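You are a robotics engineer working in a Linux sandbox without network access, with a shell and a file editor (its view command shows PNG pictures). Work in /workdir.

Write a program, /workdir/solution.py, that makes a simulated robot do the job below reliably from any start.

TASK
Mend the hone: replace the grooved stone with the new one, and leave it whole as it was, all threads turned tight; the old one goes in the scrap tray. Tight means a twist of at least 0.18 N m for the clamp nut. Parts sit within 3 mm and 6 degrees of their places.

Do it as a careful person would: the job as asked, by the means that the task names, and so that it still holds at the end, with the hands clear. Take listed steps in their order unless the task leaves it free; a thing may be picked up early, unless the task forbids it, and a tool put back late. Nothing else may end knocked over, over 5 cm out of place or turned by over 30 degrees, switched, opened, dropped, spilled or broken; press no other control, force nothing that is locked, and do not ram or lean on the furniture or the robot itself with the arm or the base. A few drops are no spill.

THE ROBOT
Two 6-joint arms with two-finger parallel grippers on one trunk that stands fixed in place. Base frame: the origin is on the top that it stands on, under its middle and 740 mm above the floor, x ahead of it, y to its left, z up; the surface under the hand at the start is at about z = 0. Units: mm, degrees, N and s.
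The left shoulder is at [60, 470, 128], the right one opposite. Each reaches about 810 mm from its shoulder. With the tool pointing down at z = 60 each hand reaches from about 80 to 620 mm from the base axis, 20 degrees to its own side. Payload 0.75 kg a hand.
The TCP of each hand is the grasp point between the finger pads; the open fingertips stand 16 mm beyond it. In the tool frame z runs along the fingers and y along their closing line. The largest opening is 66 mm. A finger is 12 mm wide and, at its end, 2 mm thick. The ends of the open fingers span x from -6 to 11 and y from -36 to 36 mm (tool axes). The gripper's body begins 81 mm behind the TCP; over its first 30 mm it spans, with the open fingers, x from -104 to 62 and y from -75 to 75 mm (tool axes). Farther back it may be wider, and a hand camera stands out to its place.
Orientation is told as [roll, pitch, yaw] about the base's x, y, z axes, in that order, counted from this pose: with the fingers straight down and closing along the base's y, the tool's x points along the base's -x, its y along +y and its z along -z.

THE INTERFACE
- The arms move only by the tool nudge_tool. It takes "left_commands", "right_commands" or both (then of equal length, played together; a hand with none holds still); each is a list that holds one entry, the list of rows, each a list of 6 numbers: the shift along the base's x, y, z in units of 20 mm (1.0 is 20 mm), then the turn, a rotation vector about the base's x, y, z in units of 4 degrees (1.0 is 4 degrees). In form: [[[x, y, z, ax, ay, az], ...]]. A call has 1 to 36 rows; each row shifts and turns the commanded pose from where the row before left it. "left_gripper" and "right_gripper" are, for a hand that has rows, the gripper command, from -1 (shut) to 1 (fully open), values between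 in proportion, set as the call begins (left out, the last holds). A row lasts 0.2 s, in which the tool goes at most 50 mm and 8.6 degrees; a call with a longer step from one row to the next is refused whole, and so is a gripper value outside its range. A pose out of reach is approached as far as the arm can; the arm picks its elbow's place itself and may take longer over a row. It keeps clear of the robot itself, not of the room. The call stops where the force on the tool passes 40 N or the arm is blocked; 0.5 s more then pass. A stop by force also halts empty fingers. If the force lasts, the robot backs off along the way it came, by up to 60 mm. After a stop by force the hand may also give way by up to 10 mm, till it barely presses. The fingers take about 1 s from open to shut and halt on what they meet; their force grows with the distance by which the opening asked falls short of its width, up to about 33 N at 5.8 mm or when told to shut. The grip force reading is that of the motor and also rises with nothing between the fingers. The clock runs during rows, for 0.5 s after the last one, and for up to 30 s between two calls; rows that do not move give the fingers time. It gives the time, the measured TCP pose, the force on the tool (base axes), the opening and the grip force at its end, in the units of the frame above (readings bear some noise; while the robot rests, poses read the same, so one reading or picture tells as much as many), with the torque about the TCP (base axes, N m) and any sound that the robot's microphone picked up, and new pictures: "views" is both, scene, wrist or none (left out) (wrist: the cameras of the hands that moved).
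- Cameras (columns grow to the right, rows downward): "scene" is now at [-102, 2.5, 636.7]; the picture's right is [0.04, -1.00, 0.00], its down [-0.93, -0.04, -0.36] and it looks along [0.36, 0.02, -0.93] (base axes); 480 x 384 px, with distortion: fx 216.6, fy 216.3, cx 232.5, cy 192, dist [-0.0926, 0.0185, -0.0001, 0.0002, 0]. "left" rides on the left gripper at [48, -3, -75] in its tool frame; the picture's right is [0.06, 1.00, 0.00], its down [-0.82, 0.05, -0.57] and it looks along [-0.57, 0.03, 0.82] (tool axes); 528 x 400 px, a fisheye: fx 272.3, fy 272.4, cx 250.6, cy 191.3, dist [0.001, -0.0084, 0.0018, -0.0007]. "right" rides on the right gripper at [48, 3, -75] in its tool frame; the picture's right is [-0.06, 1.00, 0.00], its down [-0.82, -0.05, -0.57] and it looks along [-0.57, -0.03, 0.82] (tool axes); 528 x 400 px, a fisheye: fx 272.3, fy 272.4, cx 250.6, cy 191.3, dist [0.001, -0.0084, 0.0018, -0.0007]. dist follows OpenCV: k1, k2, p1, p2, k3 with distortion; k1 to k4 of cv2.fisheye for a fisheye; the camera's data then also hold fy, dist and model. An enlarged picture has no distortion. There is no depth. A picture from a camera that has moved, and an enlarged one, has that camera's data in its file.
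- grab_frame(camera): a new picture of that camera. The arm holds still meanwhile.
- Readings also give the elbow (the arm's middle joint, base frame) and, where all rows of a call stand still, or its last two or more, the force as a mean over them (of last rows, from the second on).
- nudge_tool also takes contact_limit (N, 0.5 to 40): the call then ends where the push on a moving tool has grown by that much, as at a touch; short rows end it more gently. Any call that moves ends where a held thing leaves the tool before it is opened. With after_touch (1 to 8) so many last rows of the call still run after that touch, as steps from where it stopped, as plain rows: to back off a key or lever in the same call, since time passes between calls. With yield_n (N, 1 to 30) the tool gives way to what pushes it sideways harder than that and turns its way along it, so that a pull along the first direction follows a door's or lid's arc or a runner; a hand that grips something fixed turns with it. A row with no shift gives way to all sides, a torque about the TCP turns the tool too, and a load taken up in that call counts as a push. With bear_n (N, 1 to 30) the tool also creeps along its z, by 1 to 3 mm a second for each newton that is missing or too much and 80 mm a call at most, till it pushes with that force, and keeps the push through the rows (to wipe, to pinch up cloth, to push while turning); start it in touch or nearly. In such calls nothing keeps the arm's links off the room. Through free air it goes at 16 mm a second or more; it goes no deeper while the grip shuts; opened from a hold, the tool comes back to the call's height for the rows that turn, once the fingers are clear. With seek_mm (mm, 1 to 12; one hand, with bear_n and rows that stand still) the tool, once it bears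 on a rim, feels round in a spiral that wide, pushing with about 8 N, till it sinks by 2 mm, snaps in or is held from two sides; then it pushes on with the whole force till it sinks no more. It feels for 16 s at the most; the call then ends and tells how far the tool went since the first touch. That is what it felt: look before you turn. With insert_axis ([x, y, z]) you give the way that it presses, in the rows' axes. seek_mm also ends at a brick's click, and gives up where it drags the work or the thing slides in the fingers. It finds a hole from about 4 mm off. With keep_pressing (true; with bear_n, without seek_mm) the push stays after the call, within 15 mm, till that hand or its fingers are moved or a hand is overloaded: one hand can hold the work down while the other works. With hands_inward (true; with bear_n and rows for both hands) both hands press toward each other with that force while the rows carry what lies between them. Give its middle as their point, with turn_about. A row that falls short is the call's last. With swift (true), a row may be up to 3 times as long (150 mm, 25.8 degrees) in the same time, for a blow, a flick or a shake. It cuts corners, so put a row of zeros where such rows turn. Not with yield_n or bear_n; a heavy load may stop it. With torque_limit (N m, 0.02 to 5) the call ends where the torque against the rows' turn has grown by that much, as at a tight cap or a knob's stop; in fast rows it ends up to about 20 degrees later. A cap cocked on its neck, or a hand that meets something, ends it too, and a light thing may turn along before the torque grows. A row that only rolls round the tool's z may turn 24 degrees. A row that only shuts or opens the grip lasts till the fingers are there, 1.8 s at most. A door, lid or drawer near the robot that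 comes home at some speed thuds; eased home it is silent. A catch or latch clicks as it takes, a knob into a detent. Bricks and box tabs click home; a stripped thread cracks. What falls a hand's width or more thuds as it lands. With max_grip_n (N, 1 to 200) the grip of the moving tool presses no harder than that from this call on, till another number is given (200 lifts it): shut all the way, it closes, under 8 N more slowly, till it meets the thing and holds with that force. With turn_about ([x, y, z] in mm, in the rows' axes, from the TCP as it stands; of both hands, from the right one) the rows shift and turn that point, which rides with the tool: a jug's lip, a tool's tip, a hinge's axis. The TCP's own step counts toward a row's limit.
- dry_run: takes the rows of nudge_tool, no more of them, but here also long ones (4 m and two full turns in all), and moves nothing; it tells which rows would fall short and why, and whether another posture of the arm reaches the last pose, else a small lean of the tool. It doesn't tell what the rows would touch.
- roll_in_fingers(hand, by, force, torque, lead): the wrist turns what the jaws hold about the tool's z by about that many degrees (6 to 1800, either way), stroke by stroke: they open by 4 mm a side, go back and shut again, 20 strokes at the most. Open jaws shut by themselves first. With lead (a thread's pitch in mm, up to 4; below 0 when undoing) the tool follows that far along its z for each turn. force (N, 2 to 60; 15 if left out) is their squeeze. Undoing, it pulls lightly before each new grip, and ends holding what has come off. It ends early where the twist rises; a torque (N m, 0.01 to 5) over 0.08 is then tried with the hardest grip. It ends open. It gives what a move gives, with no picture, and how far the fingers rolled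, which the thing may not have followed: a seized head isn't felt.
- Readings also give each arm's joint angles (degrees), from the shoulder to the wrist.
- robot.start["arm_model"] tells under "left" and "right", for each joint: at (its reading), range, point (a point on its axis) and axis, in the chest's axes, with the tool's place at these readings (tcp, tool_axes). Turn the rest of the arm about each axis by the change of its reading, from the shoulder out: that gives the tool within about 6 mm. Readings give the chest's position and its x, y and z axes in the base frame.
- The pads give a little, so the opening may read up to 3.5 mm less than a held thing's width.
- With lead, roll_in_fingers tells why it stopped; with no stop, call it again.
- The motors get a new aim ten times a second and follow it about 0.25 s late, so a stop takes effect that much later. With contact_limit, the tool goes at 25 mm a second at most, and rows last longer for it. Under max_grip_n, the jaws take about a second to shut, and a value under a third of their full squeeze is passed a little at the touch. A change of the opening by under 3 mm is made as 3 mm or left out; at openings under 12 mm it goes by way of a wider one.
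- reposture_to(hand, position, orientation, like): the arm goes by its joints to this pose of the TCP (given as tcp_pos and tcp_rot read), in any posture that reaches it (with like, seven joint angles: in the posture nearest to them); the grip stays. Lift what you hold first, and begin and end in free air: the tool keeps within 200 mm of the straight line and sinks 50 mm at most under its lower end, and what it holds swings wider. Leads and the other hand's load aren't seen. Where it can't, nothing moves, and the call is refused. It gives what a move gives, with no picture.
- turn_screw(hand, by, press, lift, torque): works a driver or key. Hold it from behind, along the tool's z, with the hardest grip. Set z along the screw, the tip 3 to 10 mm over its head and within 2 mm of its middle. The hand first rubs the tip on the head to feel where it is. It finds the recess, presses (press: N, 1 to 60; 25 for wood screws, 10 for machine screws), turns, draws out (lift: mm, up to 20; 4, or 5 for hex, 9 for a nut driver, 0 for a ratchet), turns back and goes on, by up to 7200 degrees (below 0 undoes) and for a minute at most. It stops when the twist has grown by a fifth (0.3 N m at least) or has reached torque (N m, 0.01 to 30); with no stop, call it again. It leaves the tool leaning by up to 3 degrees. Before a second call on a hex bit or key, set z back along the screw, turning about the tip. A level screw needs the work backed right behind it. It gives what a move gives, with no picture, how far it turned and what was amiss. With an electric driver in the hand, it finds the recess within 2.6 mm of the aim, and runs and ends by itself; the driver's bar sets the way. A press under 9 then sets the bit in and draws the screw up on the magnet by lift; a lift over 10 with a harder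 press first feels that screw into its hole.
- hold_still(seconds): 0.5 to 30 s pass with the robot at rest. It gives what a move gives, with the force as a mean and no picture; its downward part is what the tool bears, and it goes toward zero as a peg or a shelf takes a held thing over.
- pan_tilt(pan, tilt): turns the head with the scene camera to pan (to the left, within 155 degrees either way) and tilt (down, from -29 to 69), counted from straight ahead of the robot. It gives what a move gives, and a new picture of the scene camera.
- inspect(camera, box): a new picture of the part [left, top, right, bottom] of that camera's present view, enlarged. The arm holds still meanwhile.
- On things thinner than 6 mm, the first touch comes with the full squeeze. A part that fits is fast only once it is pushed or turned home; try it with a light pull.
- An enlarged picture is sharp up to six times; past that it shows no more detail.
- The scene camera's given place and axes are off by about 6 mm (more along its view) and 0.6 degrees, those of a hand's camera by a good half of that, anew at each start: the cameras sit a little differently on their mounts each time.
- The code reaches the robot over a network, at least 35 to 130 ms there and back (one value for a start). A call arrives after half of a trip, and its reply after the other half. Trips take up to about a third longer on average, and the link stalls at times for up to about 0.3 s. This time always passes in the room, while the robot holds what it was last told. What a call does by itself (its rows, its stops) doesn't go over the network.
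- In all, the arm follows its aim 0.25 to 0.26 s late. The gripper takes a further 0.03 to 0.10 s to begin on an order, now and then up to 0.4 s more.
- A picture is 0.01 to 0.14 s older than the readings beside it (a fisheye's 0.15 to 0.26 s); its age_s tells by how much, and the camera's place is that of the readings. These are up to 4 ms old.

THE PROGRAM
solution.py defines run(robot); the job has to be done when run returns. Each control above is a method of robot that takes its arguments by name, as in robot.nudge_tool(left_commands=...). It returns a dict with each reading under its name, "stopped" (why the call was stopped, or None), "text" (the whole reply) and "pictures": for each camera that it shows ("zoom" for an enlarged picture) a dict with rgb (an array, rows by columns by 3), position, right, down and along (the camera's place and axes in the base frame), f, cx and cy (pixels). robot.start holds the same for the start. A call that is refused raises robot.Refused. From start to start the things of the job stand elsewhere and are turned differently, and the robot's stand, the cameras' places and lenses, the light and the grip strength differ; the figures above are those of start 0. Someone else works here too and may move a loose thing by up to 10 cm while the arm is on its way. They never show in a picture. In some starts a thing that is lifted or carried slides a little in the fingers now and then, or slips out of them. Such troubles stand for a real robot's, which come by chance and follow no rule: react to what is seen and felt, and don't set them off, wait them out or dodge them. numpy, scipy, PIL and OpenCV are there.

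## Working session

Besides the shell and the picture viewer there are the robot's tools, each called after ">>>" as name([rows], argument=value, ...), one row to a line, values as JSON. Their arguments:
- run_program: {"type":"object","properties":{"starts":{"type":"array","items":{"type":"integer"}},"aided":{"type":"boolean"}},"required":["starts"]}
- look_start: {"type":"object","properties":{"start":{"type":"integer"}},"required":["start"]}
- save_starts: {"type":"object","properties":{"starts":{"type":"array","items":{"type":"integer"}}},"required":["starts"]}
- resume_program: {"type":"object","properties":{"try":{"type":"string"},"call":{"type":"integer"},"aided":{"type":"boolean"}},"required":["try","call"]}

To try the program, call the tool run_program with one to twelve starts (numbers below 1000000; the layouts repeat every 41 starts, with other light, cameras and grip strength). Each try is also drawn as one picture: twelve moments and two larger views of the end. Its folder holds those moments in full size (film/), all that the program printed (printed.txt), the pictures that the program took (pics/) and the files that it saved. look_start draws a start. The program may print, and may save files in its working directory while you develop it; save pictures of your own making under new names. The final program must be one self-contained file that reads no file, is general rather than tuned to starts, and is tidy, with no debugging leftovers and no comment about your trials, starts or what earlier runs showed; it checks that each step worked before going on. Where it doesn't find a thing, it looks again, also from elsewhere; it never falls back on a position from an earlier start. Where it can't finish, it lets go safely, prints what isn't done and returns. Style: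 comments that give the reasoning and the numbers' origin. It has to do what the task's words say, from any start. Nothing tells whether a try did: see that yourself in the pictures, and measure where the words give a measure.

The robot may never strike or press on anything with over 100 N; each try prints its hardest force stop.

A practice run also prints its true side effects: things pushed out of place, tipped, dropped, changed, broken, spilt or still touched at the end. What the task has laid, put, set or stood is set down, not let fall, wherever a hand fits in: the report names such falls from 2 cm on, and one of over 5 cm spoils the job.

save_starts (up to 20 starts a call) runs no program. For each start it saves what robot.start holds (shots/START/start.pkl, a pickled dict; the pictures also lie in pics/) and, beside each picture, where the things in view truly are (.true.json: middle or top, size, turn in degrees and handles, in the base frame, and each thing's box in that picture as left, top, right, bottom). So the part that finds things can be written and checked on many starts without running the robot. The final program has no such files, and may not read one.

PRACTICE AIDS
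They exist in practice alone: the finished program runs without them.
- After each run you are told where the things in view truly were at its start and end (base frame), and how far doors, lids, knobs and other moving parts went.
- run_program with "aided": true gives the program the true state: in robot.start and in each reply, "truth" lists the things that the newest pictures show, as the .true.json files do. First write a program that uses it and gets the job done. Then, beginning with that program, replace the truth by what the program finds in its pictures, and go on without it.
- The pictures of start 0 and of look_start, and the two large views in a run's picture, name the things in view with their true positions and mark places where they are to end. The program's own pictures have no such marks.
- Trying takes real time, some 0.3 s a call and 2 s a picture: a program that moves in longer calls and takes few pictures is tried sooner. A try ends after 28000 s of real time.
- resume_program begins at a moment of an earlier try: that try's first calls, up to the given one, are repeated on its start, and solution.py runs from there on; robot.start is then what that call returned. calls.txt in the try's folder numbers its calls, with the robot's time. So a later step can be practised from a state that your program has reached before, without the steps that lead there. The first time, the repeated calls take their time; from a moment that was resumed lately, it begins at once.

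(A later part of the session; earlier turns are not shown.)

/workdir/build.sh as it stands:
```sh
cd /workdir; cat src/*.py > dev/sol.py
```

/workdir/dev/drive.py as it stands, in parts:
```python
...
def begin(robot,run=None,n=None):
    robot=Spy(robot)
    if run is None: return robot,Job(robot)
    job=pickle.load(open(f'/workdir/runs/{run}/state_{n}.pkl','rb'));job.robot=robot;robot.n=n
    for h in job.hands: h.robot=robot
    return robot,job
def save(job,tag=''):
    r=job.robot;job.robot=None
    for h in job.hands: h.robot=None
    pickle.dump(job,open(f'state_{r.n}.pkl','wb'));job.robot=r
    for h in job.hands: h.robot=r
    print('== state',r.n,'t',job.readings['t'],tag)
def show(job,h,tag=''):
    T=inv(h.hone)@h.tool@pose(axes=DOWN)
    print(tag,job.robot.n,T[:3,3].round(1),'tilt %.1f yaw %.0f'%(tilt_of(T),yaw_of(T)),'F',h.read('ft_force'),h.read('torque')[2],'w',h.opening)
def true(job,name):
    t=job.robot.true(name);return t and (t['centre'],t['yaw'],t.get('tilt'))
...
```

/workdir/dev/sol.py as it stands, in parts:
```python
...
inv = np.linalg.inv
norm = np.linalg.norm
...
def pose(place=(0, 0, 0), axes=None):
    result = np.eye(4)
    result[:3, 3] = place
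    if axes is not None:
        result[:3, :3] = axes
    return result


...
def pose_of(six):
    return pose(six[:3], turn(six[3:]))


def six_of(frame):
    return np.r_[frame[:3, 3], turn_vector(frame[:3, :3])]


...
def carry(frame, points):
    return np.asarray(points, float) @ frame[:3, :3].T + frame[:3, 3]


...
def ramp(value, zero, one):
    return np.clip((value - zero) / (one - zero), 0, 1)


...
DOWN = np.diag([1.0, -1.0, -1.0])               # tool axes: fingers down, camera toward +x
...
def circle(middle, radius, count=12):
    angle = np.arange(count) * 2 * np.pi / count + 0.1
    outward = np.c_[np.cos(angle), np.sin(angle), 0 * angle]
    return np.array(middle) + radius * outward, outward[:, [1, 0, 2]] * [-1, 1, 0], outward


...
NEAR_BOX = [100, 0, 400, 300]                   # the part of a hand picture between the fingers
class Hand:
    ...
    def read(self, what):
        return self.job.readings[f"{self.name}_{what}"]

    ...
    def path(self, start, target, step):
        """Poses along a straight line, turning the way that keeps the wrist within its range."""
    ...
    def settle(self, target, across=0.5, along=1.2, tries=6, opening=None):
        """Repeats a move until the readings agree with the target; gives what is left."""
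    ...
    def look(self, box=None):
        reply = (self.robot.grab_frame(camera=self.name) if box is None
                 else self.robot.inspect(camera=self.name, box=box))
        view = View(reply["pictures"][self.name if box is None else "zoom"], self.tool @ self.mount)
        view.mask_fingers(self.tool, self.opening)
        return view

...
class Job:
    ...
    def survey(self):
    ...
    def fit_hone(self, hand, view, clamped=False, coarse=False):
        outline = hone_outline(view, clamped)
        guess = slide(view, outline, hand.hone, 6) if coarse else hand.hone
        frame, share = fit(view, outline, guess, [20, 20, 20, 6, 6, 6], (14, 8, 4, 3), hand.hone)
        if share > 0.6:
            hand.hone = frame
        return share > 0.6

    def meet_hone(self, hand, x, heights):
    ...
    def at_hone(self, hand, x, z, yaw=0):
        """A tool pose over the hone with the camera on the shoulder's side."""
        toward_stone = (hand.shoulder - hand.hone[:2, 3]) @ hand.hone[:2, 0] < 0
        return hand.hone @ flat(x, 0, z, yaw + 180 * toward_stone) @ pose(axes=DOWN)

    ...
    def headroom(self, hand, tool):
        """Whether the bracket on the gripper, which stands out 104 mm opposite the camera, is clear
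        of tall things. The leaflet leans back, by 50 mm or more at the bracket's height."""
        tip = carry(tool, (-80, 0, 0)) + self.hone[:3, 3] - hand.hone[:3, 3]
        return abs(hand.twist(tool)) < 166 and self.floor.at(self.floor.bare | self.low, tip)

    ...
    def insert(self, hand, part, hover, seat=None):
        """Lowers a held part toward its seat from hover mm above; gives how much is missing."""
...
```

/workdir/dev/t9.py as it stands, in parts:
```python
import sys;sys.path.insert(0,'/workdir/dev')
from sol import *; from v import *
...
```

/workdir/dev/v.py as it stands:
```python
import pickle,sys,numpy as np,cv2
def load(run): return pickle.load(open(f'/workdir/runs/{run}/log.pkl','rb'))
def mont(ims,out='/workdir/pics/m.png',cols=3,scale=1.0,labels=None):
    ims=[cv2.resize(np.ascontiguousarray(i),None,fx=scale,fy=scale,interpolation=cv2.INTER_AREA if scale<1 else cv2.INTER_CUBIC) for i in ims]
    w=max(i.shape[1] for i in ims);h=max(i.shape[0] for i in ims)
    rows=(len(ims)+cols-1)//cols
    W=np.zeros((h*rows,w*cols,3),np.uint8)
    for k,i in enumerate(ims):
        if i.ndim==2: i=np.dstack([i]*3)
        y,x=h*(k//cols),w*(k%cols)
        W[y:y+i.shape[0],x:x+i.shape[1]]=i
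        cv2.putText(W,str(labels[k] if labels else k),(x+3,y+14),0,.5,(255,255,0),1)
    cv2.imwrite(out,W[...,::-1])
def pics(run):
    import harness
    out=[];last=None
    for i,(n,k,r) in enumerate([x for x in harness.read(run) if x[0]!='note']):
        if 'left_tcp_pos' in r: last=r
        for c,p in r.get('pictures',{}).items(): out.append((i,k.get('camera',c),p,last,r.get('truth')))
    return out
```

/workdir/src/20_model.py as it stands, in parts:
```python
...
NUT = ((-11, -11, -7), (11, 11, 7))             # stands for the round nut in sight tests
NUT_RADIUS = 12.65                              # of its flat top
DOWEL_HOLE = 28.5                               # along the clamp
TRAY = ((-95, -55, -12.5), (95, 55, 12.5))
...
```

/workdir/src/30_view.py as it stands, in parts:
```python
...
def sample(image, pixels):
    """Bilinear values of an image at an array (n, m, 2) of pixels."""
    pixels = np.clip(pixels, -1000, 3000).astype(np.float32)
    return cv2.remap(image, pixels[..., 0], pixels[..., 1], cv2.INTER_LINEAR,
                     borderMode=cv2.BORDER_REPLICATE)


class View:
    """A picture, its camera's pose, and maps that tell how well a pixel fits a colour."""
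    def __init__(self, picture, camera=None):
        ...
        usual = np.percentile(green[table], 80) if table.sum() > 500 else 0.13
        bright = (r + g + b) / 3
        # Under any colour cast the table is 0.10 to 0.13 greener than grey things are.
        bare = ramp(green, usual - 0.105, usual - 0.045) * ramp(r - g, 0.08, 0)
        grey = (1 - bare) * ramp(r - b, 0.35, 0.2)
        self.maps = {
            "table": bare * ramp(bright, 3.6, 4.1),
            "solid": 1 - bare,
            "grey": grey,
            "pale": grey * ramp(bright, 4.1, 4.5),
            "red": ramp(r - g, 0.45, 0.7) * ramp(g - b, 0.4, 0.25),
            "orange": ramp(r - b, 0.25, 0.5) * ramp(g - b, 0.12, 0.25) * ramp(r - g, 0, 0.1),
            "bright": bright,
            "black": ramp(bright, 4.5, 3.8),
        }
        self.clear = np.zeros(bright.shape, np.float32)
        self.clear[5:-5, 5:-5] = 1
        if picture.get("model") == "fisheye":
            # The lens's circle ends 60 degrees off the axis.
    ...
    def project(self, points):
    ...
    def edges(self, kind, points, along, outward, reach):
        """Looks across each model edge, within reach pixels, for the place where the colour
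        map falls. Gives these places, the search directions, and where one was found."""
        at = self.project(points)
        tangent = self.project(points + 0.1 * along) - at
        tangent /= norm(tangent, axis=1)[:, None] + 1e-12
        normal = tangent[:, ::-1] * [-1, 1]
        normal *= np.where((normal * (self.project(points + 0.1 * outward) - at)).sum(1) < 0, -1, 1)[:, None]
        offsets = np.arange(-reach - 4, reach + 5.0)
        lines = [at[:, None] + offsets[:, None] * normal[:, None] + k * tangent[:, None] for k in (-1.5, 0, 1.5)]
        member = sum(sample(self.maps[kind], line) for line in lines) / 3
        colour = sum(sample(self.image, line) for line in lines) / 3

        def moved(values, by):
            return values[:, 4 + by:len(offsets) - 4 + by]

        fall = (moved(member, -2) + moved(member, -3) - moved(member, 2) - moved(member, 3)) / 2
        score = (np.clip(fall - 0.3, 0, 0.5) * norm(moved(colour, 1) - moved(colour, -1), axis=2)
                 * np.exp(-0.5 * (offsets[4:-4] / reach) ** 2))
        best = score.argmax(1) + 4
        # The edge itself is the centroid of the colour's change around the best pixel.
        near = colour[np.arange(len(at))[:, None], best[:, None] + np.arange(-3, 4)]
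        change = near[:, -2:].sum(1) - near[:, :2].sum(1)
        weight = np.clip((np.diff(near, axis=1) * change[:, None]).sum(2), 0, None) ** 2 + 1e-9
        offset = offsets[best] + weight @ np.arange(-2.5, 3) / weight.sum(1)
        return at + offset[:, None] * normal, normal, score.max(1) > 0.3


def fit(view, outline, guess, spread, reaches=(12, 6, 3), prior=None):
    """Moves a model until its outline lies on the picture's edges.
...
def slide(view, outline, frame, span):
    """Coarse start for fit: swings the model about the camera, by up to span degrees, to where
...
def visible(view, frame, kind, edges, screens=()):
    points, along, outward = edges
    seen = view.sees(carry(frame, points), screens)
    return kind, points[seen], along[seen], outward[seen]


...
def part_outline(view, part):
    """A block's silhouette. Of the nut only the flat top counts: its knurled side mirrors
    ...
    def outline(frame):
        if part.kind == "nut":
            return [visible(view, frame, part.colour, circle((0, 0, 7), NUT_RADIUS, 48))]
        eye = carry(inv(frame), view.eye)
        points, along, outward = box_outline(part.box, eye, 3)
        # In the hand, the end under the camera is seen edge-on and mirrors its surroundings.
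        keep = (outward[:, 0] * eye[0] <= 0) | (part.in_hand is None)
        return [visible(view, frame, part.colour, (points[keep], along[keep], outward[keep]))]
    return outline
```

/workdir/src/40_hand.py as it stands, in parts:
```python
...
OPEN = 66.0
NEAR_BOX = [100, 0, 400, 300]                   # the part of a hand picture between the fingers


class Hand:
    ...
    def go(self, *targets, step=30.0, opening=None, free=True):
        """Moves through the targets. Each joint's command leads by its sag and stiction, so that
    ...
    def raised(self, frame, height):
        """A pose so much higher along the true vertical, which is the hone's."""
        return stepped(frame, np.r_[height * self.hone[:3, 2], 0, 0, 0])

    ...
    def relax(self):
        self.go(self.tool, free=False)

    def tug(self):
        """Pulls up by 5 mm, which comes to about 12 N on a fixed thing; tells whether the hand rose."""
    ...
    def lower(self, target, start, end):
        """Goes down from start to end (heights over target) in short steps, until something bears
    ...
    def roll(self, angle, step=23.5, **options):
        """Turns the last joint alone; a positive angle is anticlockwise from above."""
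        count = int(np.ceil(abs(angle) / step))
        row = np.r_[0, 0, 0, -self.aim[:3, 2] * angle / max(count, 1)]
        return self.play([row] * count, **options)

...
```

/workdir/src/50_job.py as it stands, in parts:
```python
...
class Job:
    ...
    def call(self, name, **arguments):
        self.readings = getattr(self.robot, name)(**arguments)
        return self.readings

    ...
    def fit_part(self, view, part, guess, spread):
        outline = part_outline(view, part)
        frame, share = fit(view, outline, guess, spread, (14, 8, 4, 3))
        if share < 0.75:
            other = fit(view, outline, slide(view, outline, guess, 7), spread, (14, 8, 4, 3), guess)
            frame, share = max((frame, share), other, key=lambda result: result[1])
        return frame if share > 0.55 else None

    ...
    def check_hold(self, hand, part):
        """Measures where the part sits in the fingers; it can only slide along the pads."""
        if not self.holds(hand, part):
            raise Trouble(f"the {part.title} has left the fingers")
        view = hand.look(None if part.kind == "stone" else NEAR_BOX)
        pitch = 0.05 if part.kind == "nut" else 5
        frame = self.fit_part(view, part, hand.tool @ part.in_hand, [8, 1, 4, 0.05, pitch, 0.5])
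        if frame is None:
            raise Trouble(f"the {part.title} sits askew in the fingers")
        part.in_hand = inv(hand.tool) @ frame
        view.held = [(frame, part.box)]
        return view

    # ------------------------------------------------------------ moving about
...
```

View /workdir/pics/m.png

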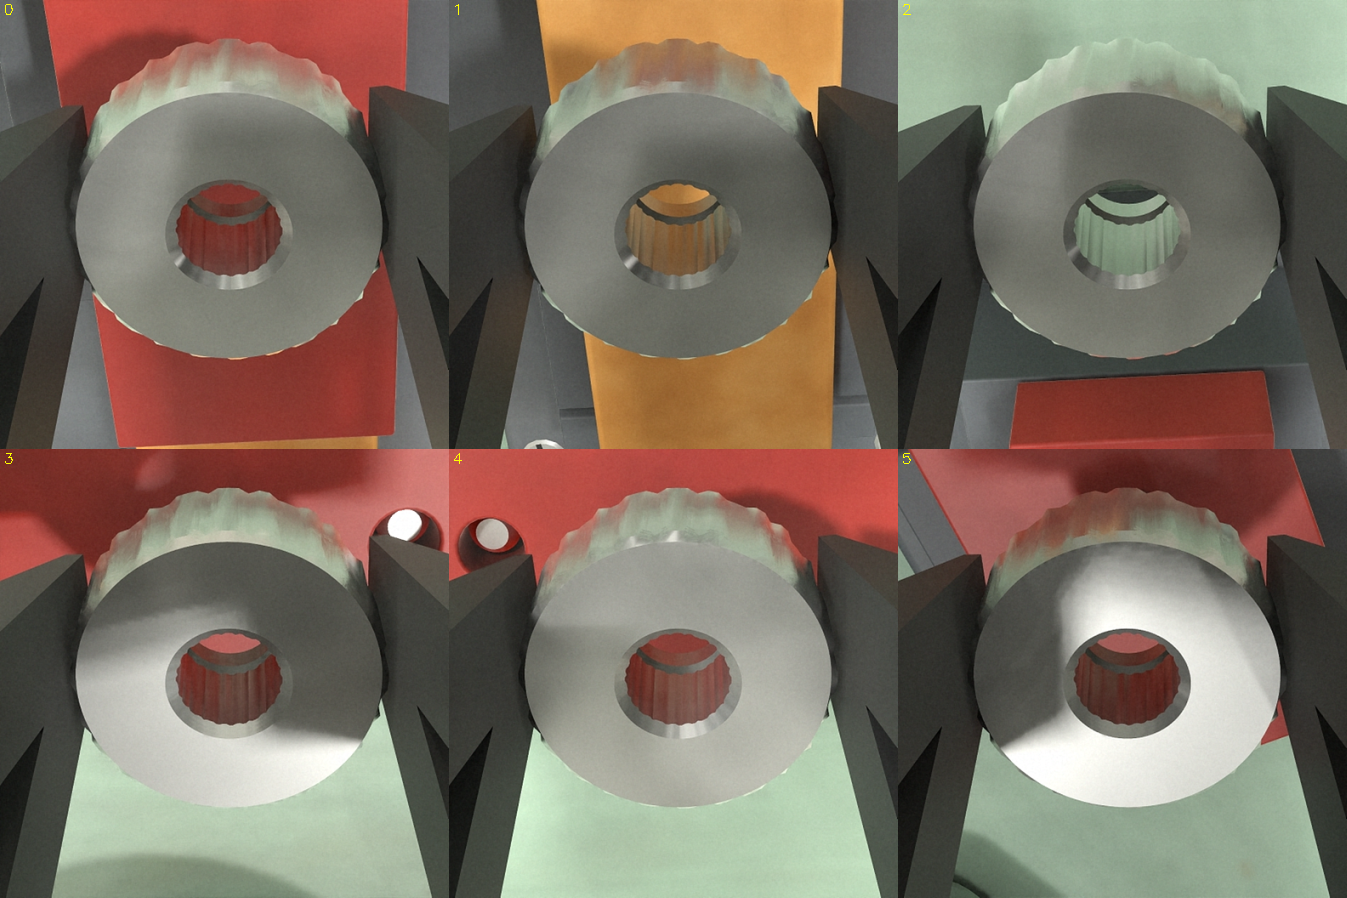

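```bash
cd /workdir; python3 - <<'E'
p='src/30_view.py';s=open(p).read()
old=s[s.index('        member = sum(sample(self.maps[kind]'):s.index('        best = score.argmax(1) + 4')]
new='''        colour = sum(sample(self.image, line) for line in lines) / 3

        def moved(values, by):
            return values[:, 4 + by:len(offsets) - 4 + by]

        step = moved(colour, 1) - moved(colour, -1)
        if kind == "face":
            # Bare metal has no colour of its own: its face ends at the first edge sharper than a shadow's.
            beside = moved(colour, 4) - moved(colour, 2) + moved(colour, -2) - moved(colour, -4)
            sharp = norm(step - beside / 2, axis=2)
            since = np.cumsum(np.maximum.accumulate(sharp > 5 * np.percentile(sharp, 20) + 2, axis=1), axis=1)
            score = sharp * ((since > 0) & (since < 7))
        else:
            member = sum(sample(self.maps[kind], line) for line in lines) / 3
            fall = (moved(member, -2) + moved(member, -3) - moved(member, 2) - moved(member, 3)) / 2
            score = (np.clip(fall - 0.3, 0, 0.5) * norm(step, axis=2)
                     * np.exp(-0.5 * (offsets[4:-4] / reach) ** 2))
'''
s=s.replace(old,new)
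open(p,'w').write(s)
E
sh build.sh; cat > /tmp/a.py <<'E'
import sys; sys.path.insert(0,'/workdir/dev')
from v import *; from sol import *; from harness import *
O=pickle.load(open('runs/028_start1/nuts.pkl','rb'))
R,r=float(sys.argv[1]),float(sys.argv[2])
def face(frame):
    p,a,o=circle((0,0,7),r,24)
    return [('face',)+circle((0,0,7),R,48),('face',p,a,-o)]
ims=[]
for lens,cam,tool,op,hone,tr in O:
    v=View(lens,cam)
    for d in ((0,0,0,0,0,0),(2,0,0,0,0,0),(-2,0,0,0,0,0),(0,0,-3,0,0,0),(0,0,3,0,8,0)):
        g=tool@inv(pose((0,0,12),DOWN))
        f,s=fit(v,face,g@pose_of(np.array(d,float)),[8,1,8,.5,15,.01],(36,20,10,6))
        print(round(s,2),six_of(inv(g)@f)[[0,1,2,4]],end=' | ')
    print()
    im=lens['rgb'].copy()
    for k,p,a,o in face(f):
        px,n,ok=v.edges('face',carry(f,p),a@f[:3,:3].T,o@f[:3,:3].T,6)
        for q in v.project(carry(f,p)): cv2.circle(im,tuple(np.rint(q).astype(int)),1,(255,255,0),-1)
        for q in px[ok]: cv2.circle(im,tuple(np.rint(q).astype(int)),1,(0,0,255),-1)
    ims.append(im)
mont(ims,cols=3,scale=.85)
E
python3 /tmp/a.py 13.0 5.4
```

```text
0.88 [-0.44 -0.01 -2.32 -0.36] | 0.86 [-0.49 -0.01 -2.36 -0.16] | 0.88 [-0.45 -0.01 -2.33 -0.33] | 0.86 [-0.49 -0.01 -2.35 -0.16] | 0.88 [-0.45 -0.01 -2.33 -0.35] | 
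0.85 [-0.41 -0.01 -2.3  -0.49] | 0.83 [-0.4  -0.01 -2.29 -0.51] | 0.83 [-0.4  -0.01 -2.29 -0.52] | 0.83 [-0.4  -0.01 -2.29 -0.51] | 0.83 [-0.4  -0.01 -2.29 -0.51] | 
0.85 [-0.47 -0.   -2.37 -0.21] | 0.83 [-0.48  0.   -2.37 -0.18] | 0.83 [-0.48 -0.   -2.37 -0.18] | 0.83 [-0.48  0.   -2.37 -0.18] | 0.85 [-0.47 -0.01 -2.37 -0.21] | 
0.79 [-0.44  0.01 -2.31 -0.4 ] | 0.79 [-0.44  0.01 -2.31 -0.4 ] | 0.82 [-0.44  0.01 -2.31 -0.39] | 0.79 [-0.44  0.01 -2.31 -0.39] | 0.81 [-0.45  0.01 -2.31 -0.39] | 
0.82 [-0.45 -0.   -2.33 -0.41] | 0.83 [-0.45 -0.01 -2.33 -0.41] | 0.83 [-0.45 -0.01 -2.33 -0.41] | 0.83 [-0.45 -0.01 -2.33 -0.41] | 0.83 [-0.45 -0.01 -2.33 -0.41] | 
0.93 [-0.45 -0.01 -2.35 -0.36] | 0.93 [-0.45 -0.01 -2.35 -0.36] | 0.93 [-0.45 -0.01 -2.35 -0.36] | 0.93 [-0.45 -0.01 -2.35 -0.36] | 0.93 [-0.45 -0.01 -2.35 -0.36] | 
```

View /workdir/pics/m.png

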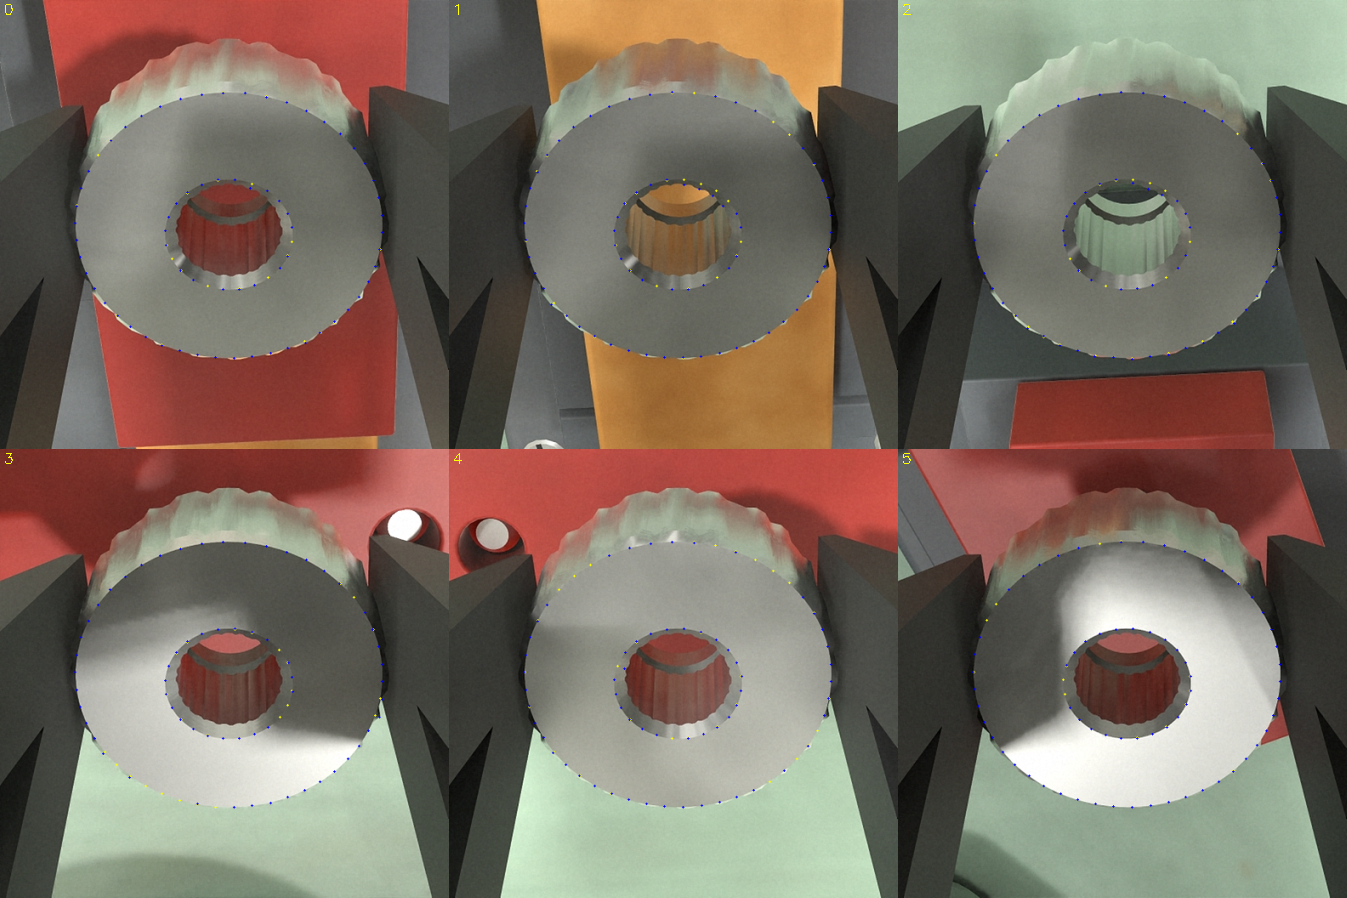

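```bash
cd /workdir; cat > solution.py <<'E'
import sys; sys.path.insert(0,'/workdir/dev')
from drive import *; from drive import _fit
def run(robot):
    robot,job=begin(robot)
    job.survey(); A,B=job.near,job.far
    job.meet_hone(A,0,(120,90))
    out=[]
    for yaw,z in ((0,84),(0,100),(80,84),(150,84),(-80,84),(-150,84)):
        if not job.headroom(A,job.at_hone(A,0,z,yaw)): continue
        A.settle(job.at_hone(A,0,z,yaw),across=1)
        v=A.look();job.fit_hone(A,v,True)
        c=v.project(carry(A.hone,(0,0,66)))
        z=A.look([int(c[0]-60),int(c[1]-60),int(c[0]+60),int(c[1]+60)])
        n=A.look(NEAR_BOX)
        h1=A.hone;job.fit_hone(A,n,True);h2=A.hone
        out.append((z.lens,z.camera,A.tool,A.opening,h1,h2,yaw))
    pickle.dump(out,open('nuts.pkl','wb'))
E
```

```text
(no output)
```

>>> run_program(starts=[1,4,13], aided=true)

```text
start 1: the program ran to its end; ended at 59 s after 47 calls; force stops 0; side effects: none; picture: runs/029_start1/film.png
truly, at the start (base frame, mm): new stone middle [201.0, 296.0, 13.0], turned -12.0 degrees; stone clamp middle [145.0, -1.0, 45.0], turned -90.0 degrees; clamp nut middle [145.0, -9.0, 59.0], turned -90.0 degrees; grooved stone middle [145.0, 75.0, 25.0], turned -90.0 degrees; tray top [56.0, -178.0, 4.0], turned -70.0 degrees; honing leaflet middle [416.0, 19.0, 133.0], turned -74.0 degrees; scrap tray middle [56.0, -178.0, 13.0], turned -70.0 degrees
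truly, at the end (base frame, mm): new stone middle [201.0, 296.0, 13.0], turned -12.0 degrees; stone clamp middle [145.0, -1.0, 45.0], turned -90.0 degrees; clamp nut middle [145.0, -9.0, 59.0], turned -90.0 degrees; grooved stone middle [145.0, 75.0, 25.0], turned -90.0 degrees; tray top [56.0, -178.0, 4.0], turned -70.0 degrees; scrap tray middle [56.0, -178.0, 13.0], turned -70.0 degrees; honing leaflet middle [416.0, 19.0, 133.0], turned -74.0 degrees
    search hone 0.86 [146. -16.] -90
    search tray 0.94 [  58. -188.] -72
    search stone 0.98 [202. 292.] -12
    fit 0.82 [ 2.1  0.1 -3.8 -0.1  0.3 -0.1]
    search hone 0.92 [146.   2.] -90
    fit 0.93 [ 0.9 -0.3  1.1  1.   1.4 -1.2]
    fit 0.94 [ 1.1 -1.3 -0.1 -0.1  0.1  0.1]
    fit 0.94 [ 0.8 -0.6  0.1 -0.   0.1  0. ]
    fit 0.94 [ 0.1  0.  -0.2  0.   0.   0. ]
    fit 0.86 [-0.2 -0.3  0.1 -0.   0.1  0.1]
    fit 0.93 [-0.2  0.5  0.2 -0.  -0.1 -0.1]
    fit 0.86 [-0.3 -0.2  0.1  0.   0.1  0.1]
    fit 0.91 [ 0.1 -0.3  0.1 -0.1  0.1 -0.1]
    fit 0.97 [-0.1 -0.3  0.  -0.2  0.4  0.1]
    fit 0.95 [ 0.5  0.  -0.4  0.1 -0.7  0.1]
    fit 0.88 [ 0.3 -0.1  0.1  0.  -0.2 -0. ]
    fit 0.94 [ 0.3 -0.3  0.2 -0.3  0.1  0.1]
    fit 0.98 [-0.5  0.2  0.1  0.2  0.6  0.1]
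    fit 1.00 [ 0.2 -0.2 -0.7 -0.5 -0.7 -0.3]
    fit 0.96 [ 0.2  0.2  0.1  0.2 -0.1  0.1]

start 4: the program ran to its end; ended at 56 s after 46 calls; force stops 0; side effects: none; picture: runs/029_start4/film.png
truly, at the start (base frame, mm): new stone middle [274.0, -413.0, 13.0], turned -154.0 degrees; stone clamp middle [155.0, 1.0, 45.0], turned 90.0 degrees; clamp nut middle [155.0, 9.0, 59.0], turned 90.0 degrees; grooved stone middle [155.0, -75.0, 25.0], turned 90.0 degrees; tray top [50.0, 192.0, 4.0], turned 82.0 degrees; scrap tray middle [50.0, 192.0, 13.0], turned 82.0 degrees
truly, at the end (base frame, mm): new stone middle [274.0, -413.0, 13.0], turned -154.0 degrees; stone clamp middle [155.0, 1.0, 45.0], turned 90.0 degrees; clamp nut middle [155.0, 9.0, 59.0], turned 90.0 degrees; grooved stone middle [155.0, -75.0, 25.0], turned 90.0 degrees; tray top [50.0, 192.0, 4.0], turned 82.0 degrees; scrap tray middle [50.0, 192.0, 13.0], turned 82.0 degrees; honing leaflet middle [-167.0, -121.0, 133.0], turned 89.0 degrees
    search hone 0.75 [150.   8.] 90
    search tray 0.93 [ 46. 192.] 84
    search stone 0.96 [ 274. -416.] 24
    fit 0.97 [ 1.   2.6 -4.3  0.3  0.3  0.1]
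    search hone 0.93 [153.   5.] 90
    fit 0.93 [ 0.8 -2.3  1.4 -0.3  0.3 -2.2]
    fit 0.93 [ 0.3  0.5 -0.2 -0.1  0.1 -0.1]
    fit 0.95 [ 0.3  0.3 -0.1 -0.1  0.  -0. ]
    fit 0.93 [ 0.1  0.1  0.1  0.1 -0.  -0. ]
    fit 0.85 [-0.2 -0.1  0.2  0.1  0.   0.1]
    fit 0.94 [ 0.2 -0.  -0.3 -0.1 -0.  -0. ]
    fit 0.86 [-0.2 -0.2  0.2 -0.   0.   0.1]
    fit 0.94 [ 1.1  0.8  0.4  0.2 -0.4 -0.1]
    fit 0.98 [-0.6 -0.4 -0.2 -0.3  0.6 -0. ]
    fit 0.99 [-0.4  0.4 -0.4  0.5 -0.6  0.1]
    fit 0.96 [ 0.6  0.1 -0.1 -0.1 -0.3  0. ]
    fit 0.94 [-0.9 -0.7  0.3 -0.4  0.8 -0. ]
    fit 0.97 [-0.6  0.1  0.1  0.1  0.6  0.1]
    fit 0.87 [ 0.8  0.2 -0.3 -0.1 -1.  -0.2]
    fit 0.80 [ 0.1  0.3  0.2  0.2 -0.1  0.1]

start 13: the program ran to its end; ended at 67 s after 52 calls; force stops 0; side effects: none; picture: runs/029_start13/film.png
truly, at the start (base frame, mm): new stone middle [154.0, 276.0, 13.0], turned 17.0 degrees; stone clamp middle [145.0, -1.0, 45.0], turned -90.0 degrees; clamp nut middle [145.0, -9.0, 59.0], turned -90.0 degrees; grooved stone middle [145.0, 75.0, 25.0], turned -90.0 degrees; tray top [172.0, -233.0, 4.0], turned -120.0 degrees; honing leaflet middle [437.0, 106.0, 133.0], turned -81.0 degrees; scrap tray middle [172.0, -233.0, 13.0], turned -120.0 degrees
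truly, at the end (base frame, mm): new stone middle [154.0, 276.0, 13.0], turned 17.0 degrees; stone clamp middle [145.0, -1.0, 45.0], turned -90.0 degrees; clamp nut middle [145.0, -9.0, 59.0], turned -90.0 degrees; grooved stone middle [145.0, 75.0, 25.0], turned -90.0 degrees; tray top [172.0, -233.0, 4.0], turned -120.0 degrees; scrap tray middle [172.0, -233.0, 13.0], turned -120.0 degrees; honing leaflet middle [437.0, 106.0, 133.0], turned -81.0 degrees
    search hone 0.86 [138.  -8.] -90
    search tray 0.94 [ 170. -236.] 60
    search stone 0.98 [146. 280.] 18
    fit 0.89 [-1.8  0.7 -0.3 -0.5  0.3 -0.2]
    search hone 0.93 [132.   7.] -96
    fit 0.93 [ 0.1 -0.9  0.3 -2.3  2.9  2.6]
    fit 0.94 [ 1.5  1.2  0.6 -0.2  0.  -0.4]
    fit 0.94 [ 2.2  1.7 -0.2  0.   0.  -0.3]
    fit 0.94 [ 0.2  0.6 -0.   0.1  0.1 -0. ]
    fit 0.93 [-0.2 -0.1  0.1  0.   0.2  0.1]
    fit 0.94 [-0.9 -0.6  0.2 -0.1 -0.3  0.1]
    fit 0.93 [ 0.  -0.2  0.1  0.   0.1  0. ]
    fit 0.97 [ 0.8  0.5  0.1 -0.2 -0.  -0.3]
    fit 0.98 [-0.  -0.3  0.  -0.2  0.3  0.1]
    fit 0.91 [ 0.3  0.3 -0.5  0.4 -0.5 -0.1]
    fit 0.88 [ 0.3 -0.2  0.1 -0.1 -0.2 -0. ]
    fit 0.95 [-0.1  0.2 -0.1 -0.2  0.2  0.2]
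    fit 0.99 [-0.5  0.2  0.3  0.2  0.6  0.1]
    fit 0.97 [ 0.8 -0.5 -0.  -0.7 -0.9 -0.5]
    fit 0.96 [ 0.1  0.4 -0.   0.  -0.1  0.1]
```

```bash
cd /workdir; cat > /tmp/a.py <<'E'
import sys; sys.path.insert(0,'/workdir/dev')
from v import *; from sol import *; from harness import *
R=float(sys.argv[1]);r=R*5.4/13
def face(frame):
    p,a,o=circle((0,0,7),r,24)
    return [('face',)+circle((0,0,7),R,48),('face',p,a,-o)]
for run in ('029_start1','029_start4','029_start13'):
  for lens,cam,tool,op,h1,h2,yaw in pickle.load(open(f'runs/{run}/nuts.pkl','rb')):
    v=View(lens,cam)
    f,s=fit(v,face,h1@NUT_SEAT,[8,8,8,15,15,.01],(30,20,10,6))
    print(run,yaw,round(s,2),six_of(inv(h1@NUT_SEAT)@f)[:5],six_of(inv(h2@NUT_SEAT)@f)[:5])
E
python3 /tmp/a.py 12.65
```

```text
029_start1 0 0.56 [ 0.04 -0.3   0.41 -0.09 -0.65] [ 0.14 -0.02  0.35 -0.07 -0.74]
029_start1 0 0.5 [ 0.44 -0.24  1.08 -0.15 -1.47] [ 0.62 -0.07  0.95 -0.16 -1.54]
029_start1 80 0.82 [ 0.19 -0.64 -0.65 -0.41  0.55] [-0.16 -0.52 -0.68 -0.21  0.11]
029_start1 150 0.94 [ 0.65 -0.09 -0.27 -0.28  0.05] [ 0.56  0.05 -0.34 -0.29  0.24]
029_start1 -80 0.76 [-0.2   0.44 -0.47  0.29 -0.09] [-0.25  0.4  -0.6   0.09 -0.67]
029_start1 -150 0.62 [-0.29 -0.05  1.24  0.66  2.01] [-0.31 -0.13  1.18  0.51  2.15]
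029_start4 0 0.61 [-0.39 -0.35 -0.21 -0.2   0.29] [-0.26 -0.15 -0.44 -0.28  0.27]
029_start4 0 0.49 [ 0.35 -0.2   0.85  0.36 -1.14] [ 0.48 -0.03  0.63  0.37 -1.19]
029_start4 80 0.86 [-0.09 -0.65 -0.71 -0.35  0.6 ] [-0.08 -0.5  -0.55 -0.09 -0.01]
029_start4 150 0.93 [ 0.8   0.01 -0.19 -0.11 -0.11] [ 0.54 -0.17 -0.1  -0.03  0.19]
029_start4 -80 0.67 [-0.36  0.36 -0.49  0.19  0.33] [-0.36  0.31 -0.61  0.1  -0.24]
029_start4 -150 0.64 [0.1  0.   0.47 0.31 0.98] [ 0.09 -0.11  0.3   0.12  1.07]
029_start13 0 0.5 [ 0.34 -0.2   1.09  0.13 -0.83] [ 0.32 -0.02  0.99  0.09 -1.08]
029_start13 0 0.44 [ 0.73 -0.29  1.18  0.69 -1.14] [ 0.56 -0.07  1.08  0.68 -1.28]
029_start13 80 0.79 [ 0.15 -0.53 -0.45 -0.1   0.56] [-0.15 -0.5  -0.49  0.14  0.23]
029_start13 150 0.96 [ 0.72 -0.06 -0.32 -0.36 -0.16] [ 0.61 -0.   -0.44 -0.24  0.04]
029_start13 -80 0.65 [-0.38  0.41  0.03  1.07  0.84] [-0.41  0.38 -0.23  0.85  0.27]
029_start13 -150 0.57 [-0.91 -0.41  2.33  0.79  3.17] [-0.94 -0.71  2.36  0.75  3.28]
```

```bash
cd /workdir; cat > /tmp/a.py <<'E'
import sys; sys.path.insert(0,'/workdir/dev')
from v import *; from sol import *; from harness import *
R=float(sys.argv[1]);r=float(sys.argv[2])
def face(frame):
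    p,a,o=circle((0,0,7),r,24)
    return [('face',)+circle((0,0,7),R,48),('face',p,a,-o)]
ims=[]
for run in ('029_start1','029_start4','029_start13'):
  for lens,cam,tool,op,h1,h2,yaw in pickle.load(open(f'runs/{run}/nuts.pkl','rb')):
    v=View(lens,cam)
    f,s=fit(v,face,h1@NUT_SEAT,[8,8,8,15,15,.01],(30,20,10,6))
    print(run,yaw,round(s,2),six_of(inv(h1@NUT_SEAT)@f)[:5],six_of(inv(h2@NUT_SEAT)@f)[:5])
    im=lens['rgb'].copy()
    for k,p,a,o in face(f):
        px,n,ok=v.edges('face',carry(f,p),a@f[:3,:3].T,o@f[:3,:3].T,6)
        for q in v.project(carry(f,p)): cv2.circle(im,tuple(np.rint(q).astype(int)),1,(255,255,0),-1)
        for q in px[ok]: cv2.circle(im,tuple(np.rint(q).astype(int)),1,(0,0,255),-1)
    ims.append(im[80:-80,80:-80])
mont([ims[i] for i in (0,1,5,7,12,17)],cols=3,scale=1.2)
E
python3 /tmp/a.py 12.6 5.25
```

```text
029_start1 0 0.57 [ 0.21 -0.32  0.75 -0.01 -0.67] [ 0.32 -0.04  0.68  0.   -0.76]
029_start1 0 0.54 [ 0.71 -0.21  1.64  0.32 -1.76] [ 0.89 -0.03  1.5   0.31 -1.83]
029_start1 80 0.82 [ 0.23 -0.48 -0.32 -0.39  0.52] [-0.12 -0.35 -0.35 -0.19  0.08]
029_start1 150 0.94 [ 0.52  0.01  0.06 -0.28  0.06] [ 0.42  0.14 -0.01 -0.29  0.24]
029_start1 -80 0.74 [-0.19  0.31 -0.16  0.44 -0.09] [-0.24  0.27 -0.29  0.24 -0.66]
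029_start1 -150 0.61 [-0.25  0.01  1.22  0.96  1.65] [-0.27 -0.07  1.16  0.8   1.78]
029_start4 0 0.58 [-0.25 -0.32  0.06 -0.15  0.39] [-0.12 -0.12 -0.16 -0.22  0.37]
029_start4 0 0.54 [ 0.51 -0.18  1.18  0.28 -1.11] [ 0.63 -0.01  0.97  0.29 -1.16]
029_start4 80 0.88 [-0.08 -0.46 -0.38 -0.27  0.53] [-0.07 -0.31 -0.21 -0.01 -0.08]
029_start4 150 0.94 [ 0.63  0.08  0.15 -0.1  -0.08] [ 0.38 -0.1   0.25 -0.02  0.22]
029_start4 -80 0.65 [-0.31  0.19 -0.17  0.12  0.25] [-0.31  0.14 -0.28  0.03 -0.32]
029_start4 -150 0.64 [-0.03 -0.09  0.78  0.37  0.98] [-0.03 -0.21  0.61  0.18  1.07]
029_start13 0 0.49 [ 0.49 -0.21  1.38  0.17 -0.85] [ 0.48 -0.03  1.28  0.13 -1.1 ]
029_start13 0 0.49 [ 0.99 -0.32  1.69  0.84 -1.35] [ 0.82 -0.1   1.59  0.84 -1.48]
029_start13 80 0.78 [ 0.2  -0.35 -0.11 -0.12  0.57] [-0.1  -0.32 -0.15  0.12  0.24]
029_start13 150 0.96 [ 0.57  0.05  0.03 -0.37 -0.15] [ 0.46  0.11 -0.1  -0.24  0.04]
029_start13 -80 0.64 [-0.37  0.2   0.4   0.98  0.82] [-0.4   0.17  0.14  0.76  0.25]
029_start13 -150 0.51 [-1.06 -0.5   2.65  0.75  3.15] [-1.09 -0.8   2.69  0.71  3.26]
```

View /workdir/pics/m.png

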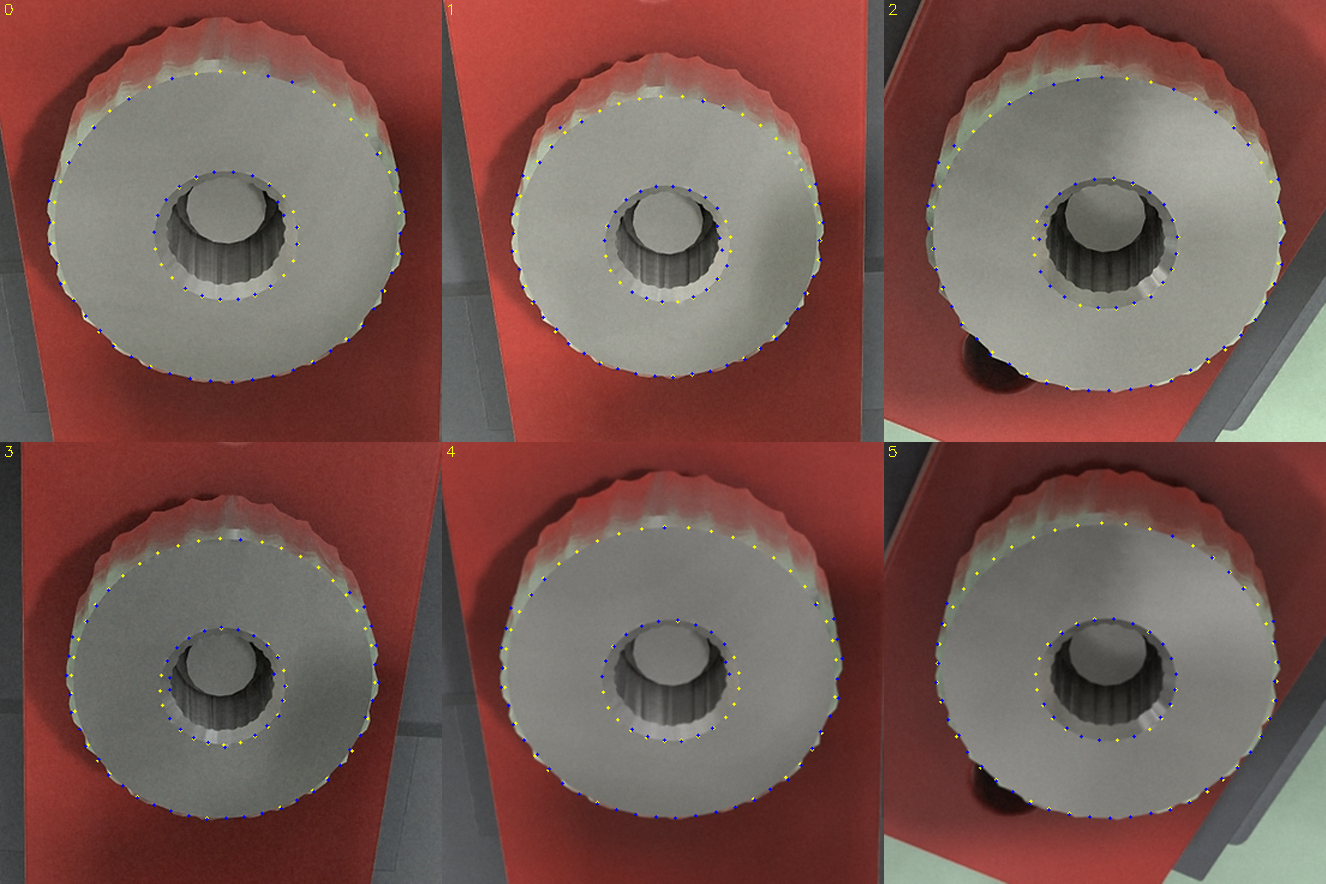

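```bash
cd /workdir; python3 - <<'E'
p='src/20_model.py';s=open(p).read()
s=s.replace('''NUT_RADIUS = 12.65                              # of its flat top
''','''NUT_RADIUS, BORE_RADIUS = 12.58, 5.23           # the two rims of its flat top
''')
open(p,'w').write(s)
p='src/30_view.py';s=open(p).read()
s=s.replace('''        if part.kind == "nut":
            return [visible(view, frame, part.colour, circle((0, 0, 7), NUT_RADIUS, 48))]
''','''        if part.kind == "nut":
            rim = circle((0, 0, 7), NUT_RADIUS, 48)
            if part.in_hand is None:
                return [visible(view, frame, part.colour, rim)]
            points, along, outward = circle((0, 0, 7), BORE_RADIUS, 24)
            return [("face",) + rim, ("face", points, along, -outward)]
''')
s=s.replace('''            "grey": grey,
''','''            "grey": grey,
            "face": grey * ramp(bright, 3.9, 4.3),
''')
open(p,'w').write(s)
p='src/50_job.py';s=open(p).read()
s=s.replace('''        outline = part_outline(view, part)
        frame, share = fit(view, outline, guess, spread, (14, 8, 4, 3))
        if share < 0.75:
            other = fit(view, outline, slide(view, outline, guess, 7), spread, (14, 8, 4, 3), guess)
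''','''        outline = part_outline(view, part)
        reaches = (36, 20, 10, 6) if view.lens["f"] > 800 else (14, 8, 4, 3)
        frame, share = fit(view, outline, guess, spread, reaches)
        if share < 0.75:
            other = fit(view, outline, slide(view, outline, guess, 7), spread, reaches, guess)
''')
s=s.replace('''        view = hand.look(None if part.kind == "stone" else NEAR_BOX)
        pitch = 0.05 if part.kind == "nut" else 5
        frame = self.fit_part(view, part, hand.tool @ part.in_hand, [8, 1, 4, 0.05, pitch, 0.5])
''','''        view = hand.look({"nut": NUT_BOX, "clamp": NEAR_BOX}.get(part.kind))
        spread = [8, 1, 4, 0.05, 8, 0.01 if part.kind == "nut" else 0.5]
        frame = self.fit_part(view, part, hand.tool @ part.in_hand, spread)
''')
s=s.replace('''        view.held = [(frame, part.box)]
        return view
''','''
    def sight(self, hand, part):
        """Measures the held part, and the hone too unless the part hides it."""
        self.check_hold(hand, part)
        if part.kind != "stone":
            view = hand.look(NEAR_BOX)
            view.held = [(hand.tool @ part.in_hand, part.box)]
            self.fit_hone(hand, view)
''')
open(p,'w').write(s)
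p='src/40_hand.py';s=open(p).read()
s=s.replace('''NEAR_BOX = [100, 0, 400, 300]                   # the part of a hand picture between the fingers
''','''NEAR_BOX = [100, 0, 400, 300]                   # the part of a hand picture between the fingers
NUT_BOX = [185, 105, 315, 235]                  # and the part where a held nut shows
''')
open(p,'w').write(s)
E
sh build.sh; cat > solution.py <<'E'
import sys; sys.path.insert(0,'/workdir/dev')
from drive import *; from drive import _fit
def run(robot):
    robot,job=begin(robot,'027_start1',249); A,B=job.near,job.far
    job.call('hold_still',seconds=.5)
    nut=job.nut;nut.in_hand=inv(nut.grasp)
    seat=inv(A.hone)@job.at_hone(A,0,59)@pose(axes=DOWN)
    def rel(): return six_of(inv(A.hone@seat)@A.tool@nut.in_hand).round(1)
    job.sight(A,nut);print('in hand',six_of(nut.in_hand@nut.grasp))
    for i in range(2):
        A.settle(A.raised(A.hone@seat@inv(nut.in_hand),14),across=.4);job.sight(A,nut);print(rel())
    target=A.hone@seat@inv(nut.in_hand)
    print(A.lower(target,14,2));job.sight(A,nut);print(rel(),true(job,'clamp nut'))
    save(job,'nut down')
    yaw=0
    for by in (150,-20,-30,-50,-100,-100):
        A.go(A.raised(A.tool,-2),free=False)
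        A.roll(by,step=12,torque_limit=.15);show(job,A,by);A.relax();job.sight(A,nut);print(rel(),true(job,'clamp nut'))
        h=A.tool
        up=A.tug();print('tug',up)
        if up: A.lower(h,4,-5)
E
```

```text
(no output)
```

>>> resume_program(try="027_start1", call=249, aided=true)

```text
start 1: the program ran to its end; ended at 489 s after 73 calls; force stops 0; side effects: hn nut is still touched; picture: runs/030_start1/film.png
truly, at the start (base frame, mm): new stone middle [201.0, 296.0, 13.0], turned -12.0 degrees; stone clamp middle [145.0, -1.0, 45.0], turned -90.0 degrees; clamp nut middle [145.0, -9.0, 59.0], turned -90.0 degrees; grooved stone middle [145.0, 75.0, 25.0], turned -90.0 degrees; tray top [56.0, -178.0, 4.0], turned -70.0 degrees; honing leaflet middle [416.0, 19.0, 133.0], turned -74.0 degrees; scrap tray middle [56.0, -178.0, 13.0], turned -70.0 degrees
truly, at the end (base frame, mm): new stone middle [145.0, 74.0, 25.0], turned -90.0 degrees; stone clamp middle [145.0, 0.0, 45.0], turned -90.0 degrees; clamp nut middle [145.0, -9.0, 67.0], turned -107.0 degrees; grooved stone middle [60.0, -177.0, 17.0], turned -71.0 degrees; tray top [56.0, -178.0, 4.0], turned -70.0 degrees; scrap tray middle [56.0, -178.0, 13.0], turned -70.0 degrees; honing leaflet middle [416.0, 19.0, 133.0], turned -74.0 degrees
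    fit 0.85 [ 1.  -0.1  0.3 -0.  -0.1 -0. ]
    fit 0.82 [ 0.1  0.1  0.1 -0.  -0.1  0. ]
in hand [ 1.    0.13 -0.29 -0.01  0.1   0.  ]
    fit 0.85 [ 0. -0.  0. -0. -0. -0.]
    fit 0.82 [ 0.  -0.3 -0.2 -0.   0.1 -0. ]
[-0.5 -0.5 14.1  0.1 -0.   0. ]
    fit 0.85 [-0. -0.  0. -0.  0. -0.]
    fit 0.82 [ 0.2  0.1  0.3  0.  -0.1  0. ]
[ 0.1 -0.1 14.1 -0.1 -0.   0. ]
8.063787146543444
    fit 0.85 [ 0.   0.  -0.1 -0.  -0.2  0. ]
    fit 0.81 [ 0.  -0.  -0.3 -0.   0.1  0. ]
[-0.6 -0.2  8.2  0.2  0.1 -0.1] ([145.0, -9.0, 67.0], 177.0, 0)
== state 273 t 435.9 nut down
  [275] stopped: stopped in row 3 (right hand): the torque grew by the amount asked; the commanded pose is now the measured one
150 276 [-2.  -0.5 79. ] tilt 0.5 yaw 12 F [0.2, -0.8, 6.8] -0.03 w 24.5
    fit 0.90 [ 0.5  0.  -0.  -0.  -0.1 -0. ]
    fit 0.86 [-0.  -0.2 -0.3 -1.8 -0.2 -0. ]
[-0.3 -2.2  8.4  1.9  0.2 12.3] ([145.0, -9.0, 67.0], 171.0, 0)
tug False
-20 284 [-1.5 -2.2 80.1] tilt 2.0 yaw -8 F [0.7, -0.7, -2.8] 0.01 w 24.5
    fit 0.90 [-0.4 -0.  -0.7 -0.   0.1  0. ]
    fit 0.84 [ 0.1  0.2  0.   3.7 -0.  -0. ]
[-0.4  2.1  8.5 -1.8  0.2 -7.7] ([145.0, -9.0, 66.0], 153.0, 0)
tug False
-30 292 [-0.9  3.2 80.7] tilt 1.7 yaw -37 F [0.4, -1.7, -1.1] 0.05 w 24.3
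    fit 0.83 [-0.4 -0.  -0.8  0.   0.1  0. ]
    fit 0.96 [ 0.  -0.4  1.8 -4.2 -0.2 -0.1]
[ -0.3  -2.2   6.6   2.2   1.3 -37.5] ([145.0, -9.0, 66.0], 125.0, 0)
tug False
-50 300 [-0.1 -2.  79.3] tilt 2.6 yaw -87 F [-0.7, -3.1, 1.0] 0.03 w 24.1
    fit 0.78 [-0.2 -0.  -0.6  0.  -0.1 -0. ]
    fit 0.96 [-0.2  0.4 -2.5  0.6  0.8  0.2]
[ -1.1  -1.7   8.9   1.8   0.9 -87.1] ([145.0, -9.0, 66.0], 77.0, 0)
tug False
-100 308 [-0.5 -2.2 82.2] tilt 2.0 yaw 176 F [-0.9, -3.4, -2.6] -0.02 w 24.1
    fit 0.89 [-0.3  0.  -0.7  0.   0.8 -0. ]
    fit 1.00 [ 0.  -0.1  1.  -0.  -1.3 -0.1]
[  0.8  -1.5   7.6   0.2  -2.4 178.8] ([145.0, -9.0, 66.0], -17.0, 0)
tug False
-100 316 [ 1.3 -1.8 81.3] tilt 1.2 yaw 176 F [-0.3, -0.1, 2.7] 0.03 w 24.1
    fit 0.69 [ 0.  -0.  -0.2  0.   0.5  0. ]
    fit 0.69 [-0.5  0.7  0.1  0.3  0.8 -0.2]
    fit 0.97 [-0.   0.2 -0.3  0.1  1.1  0. ]
[ -0.8  -1.5   8.3   1.6   1.  -93.8] ([145.0, -9.0, 66.0], 71.0, 0)
tug False
```

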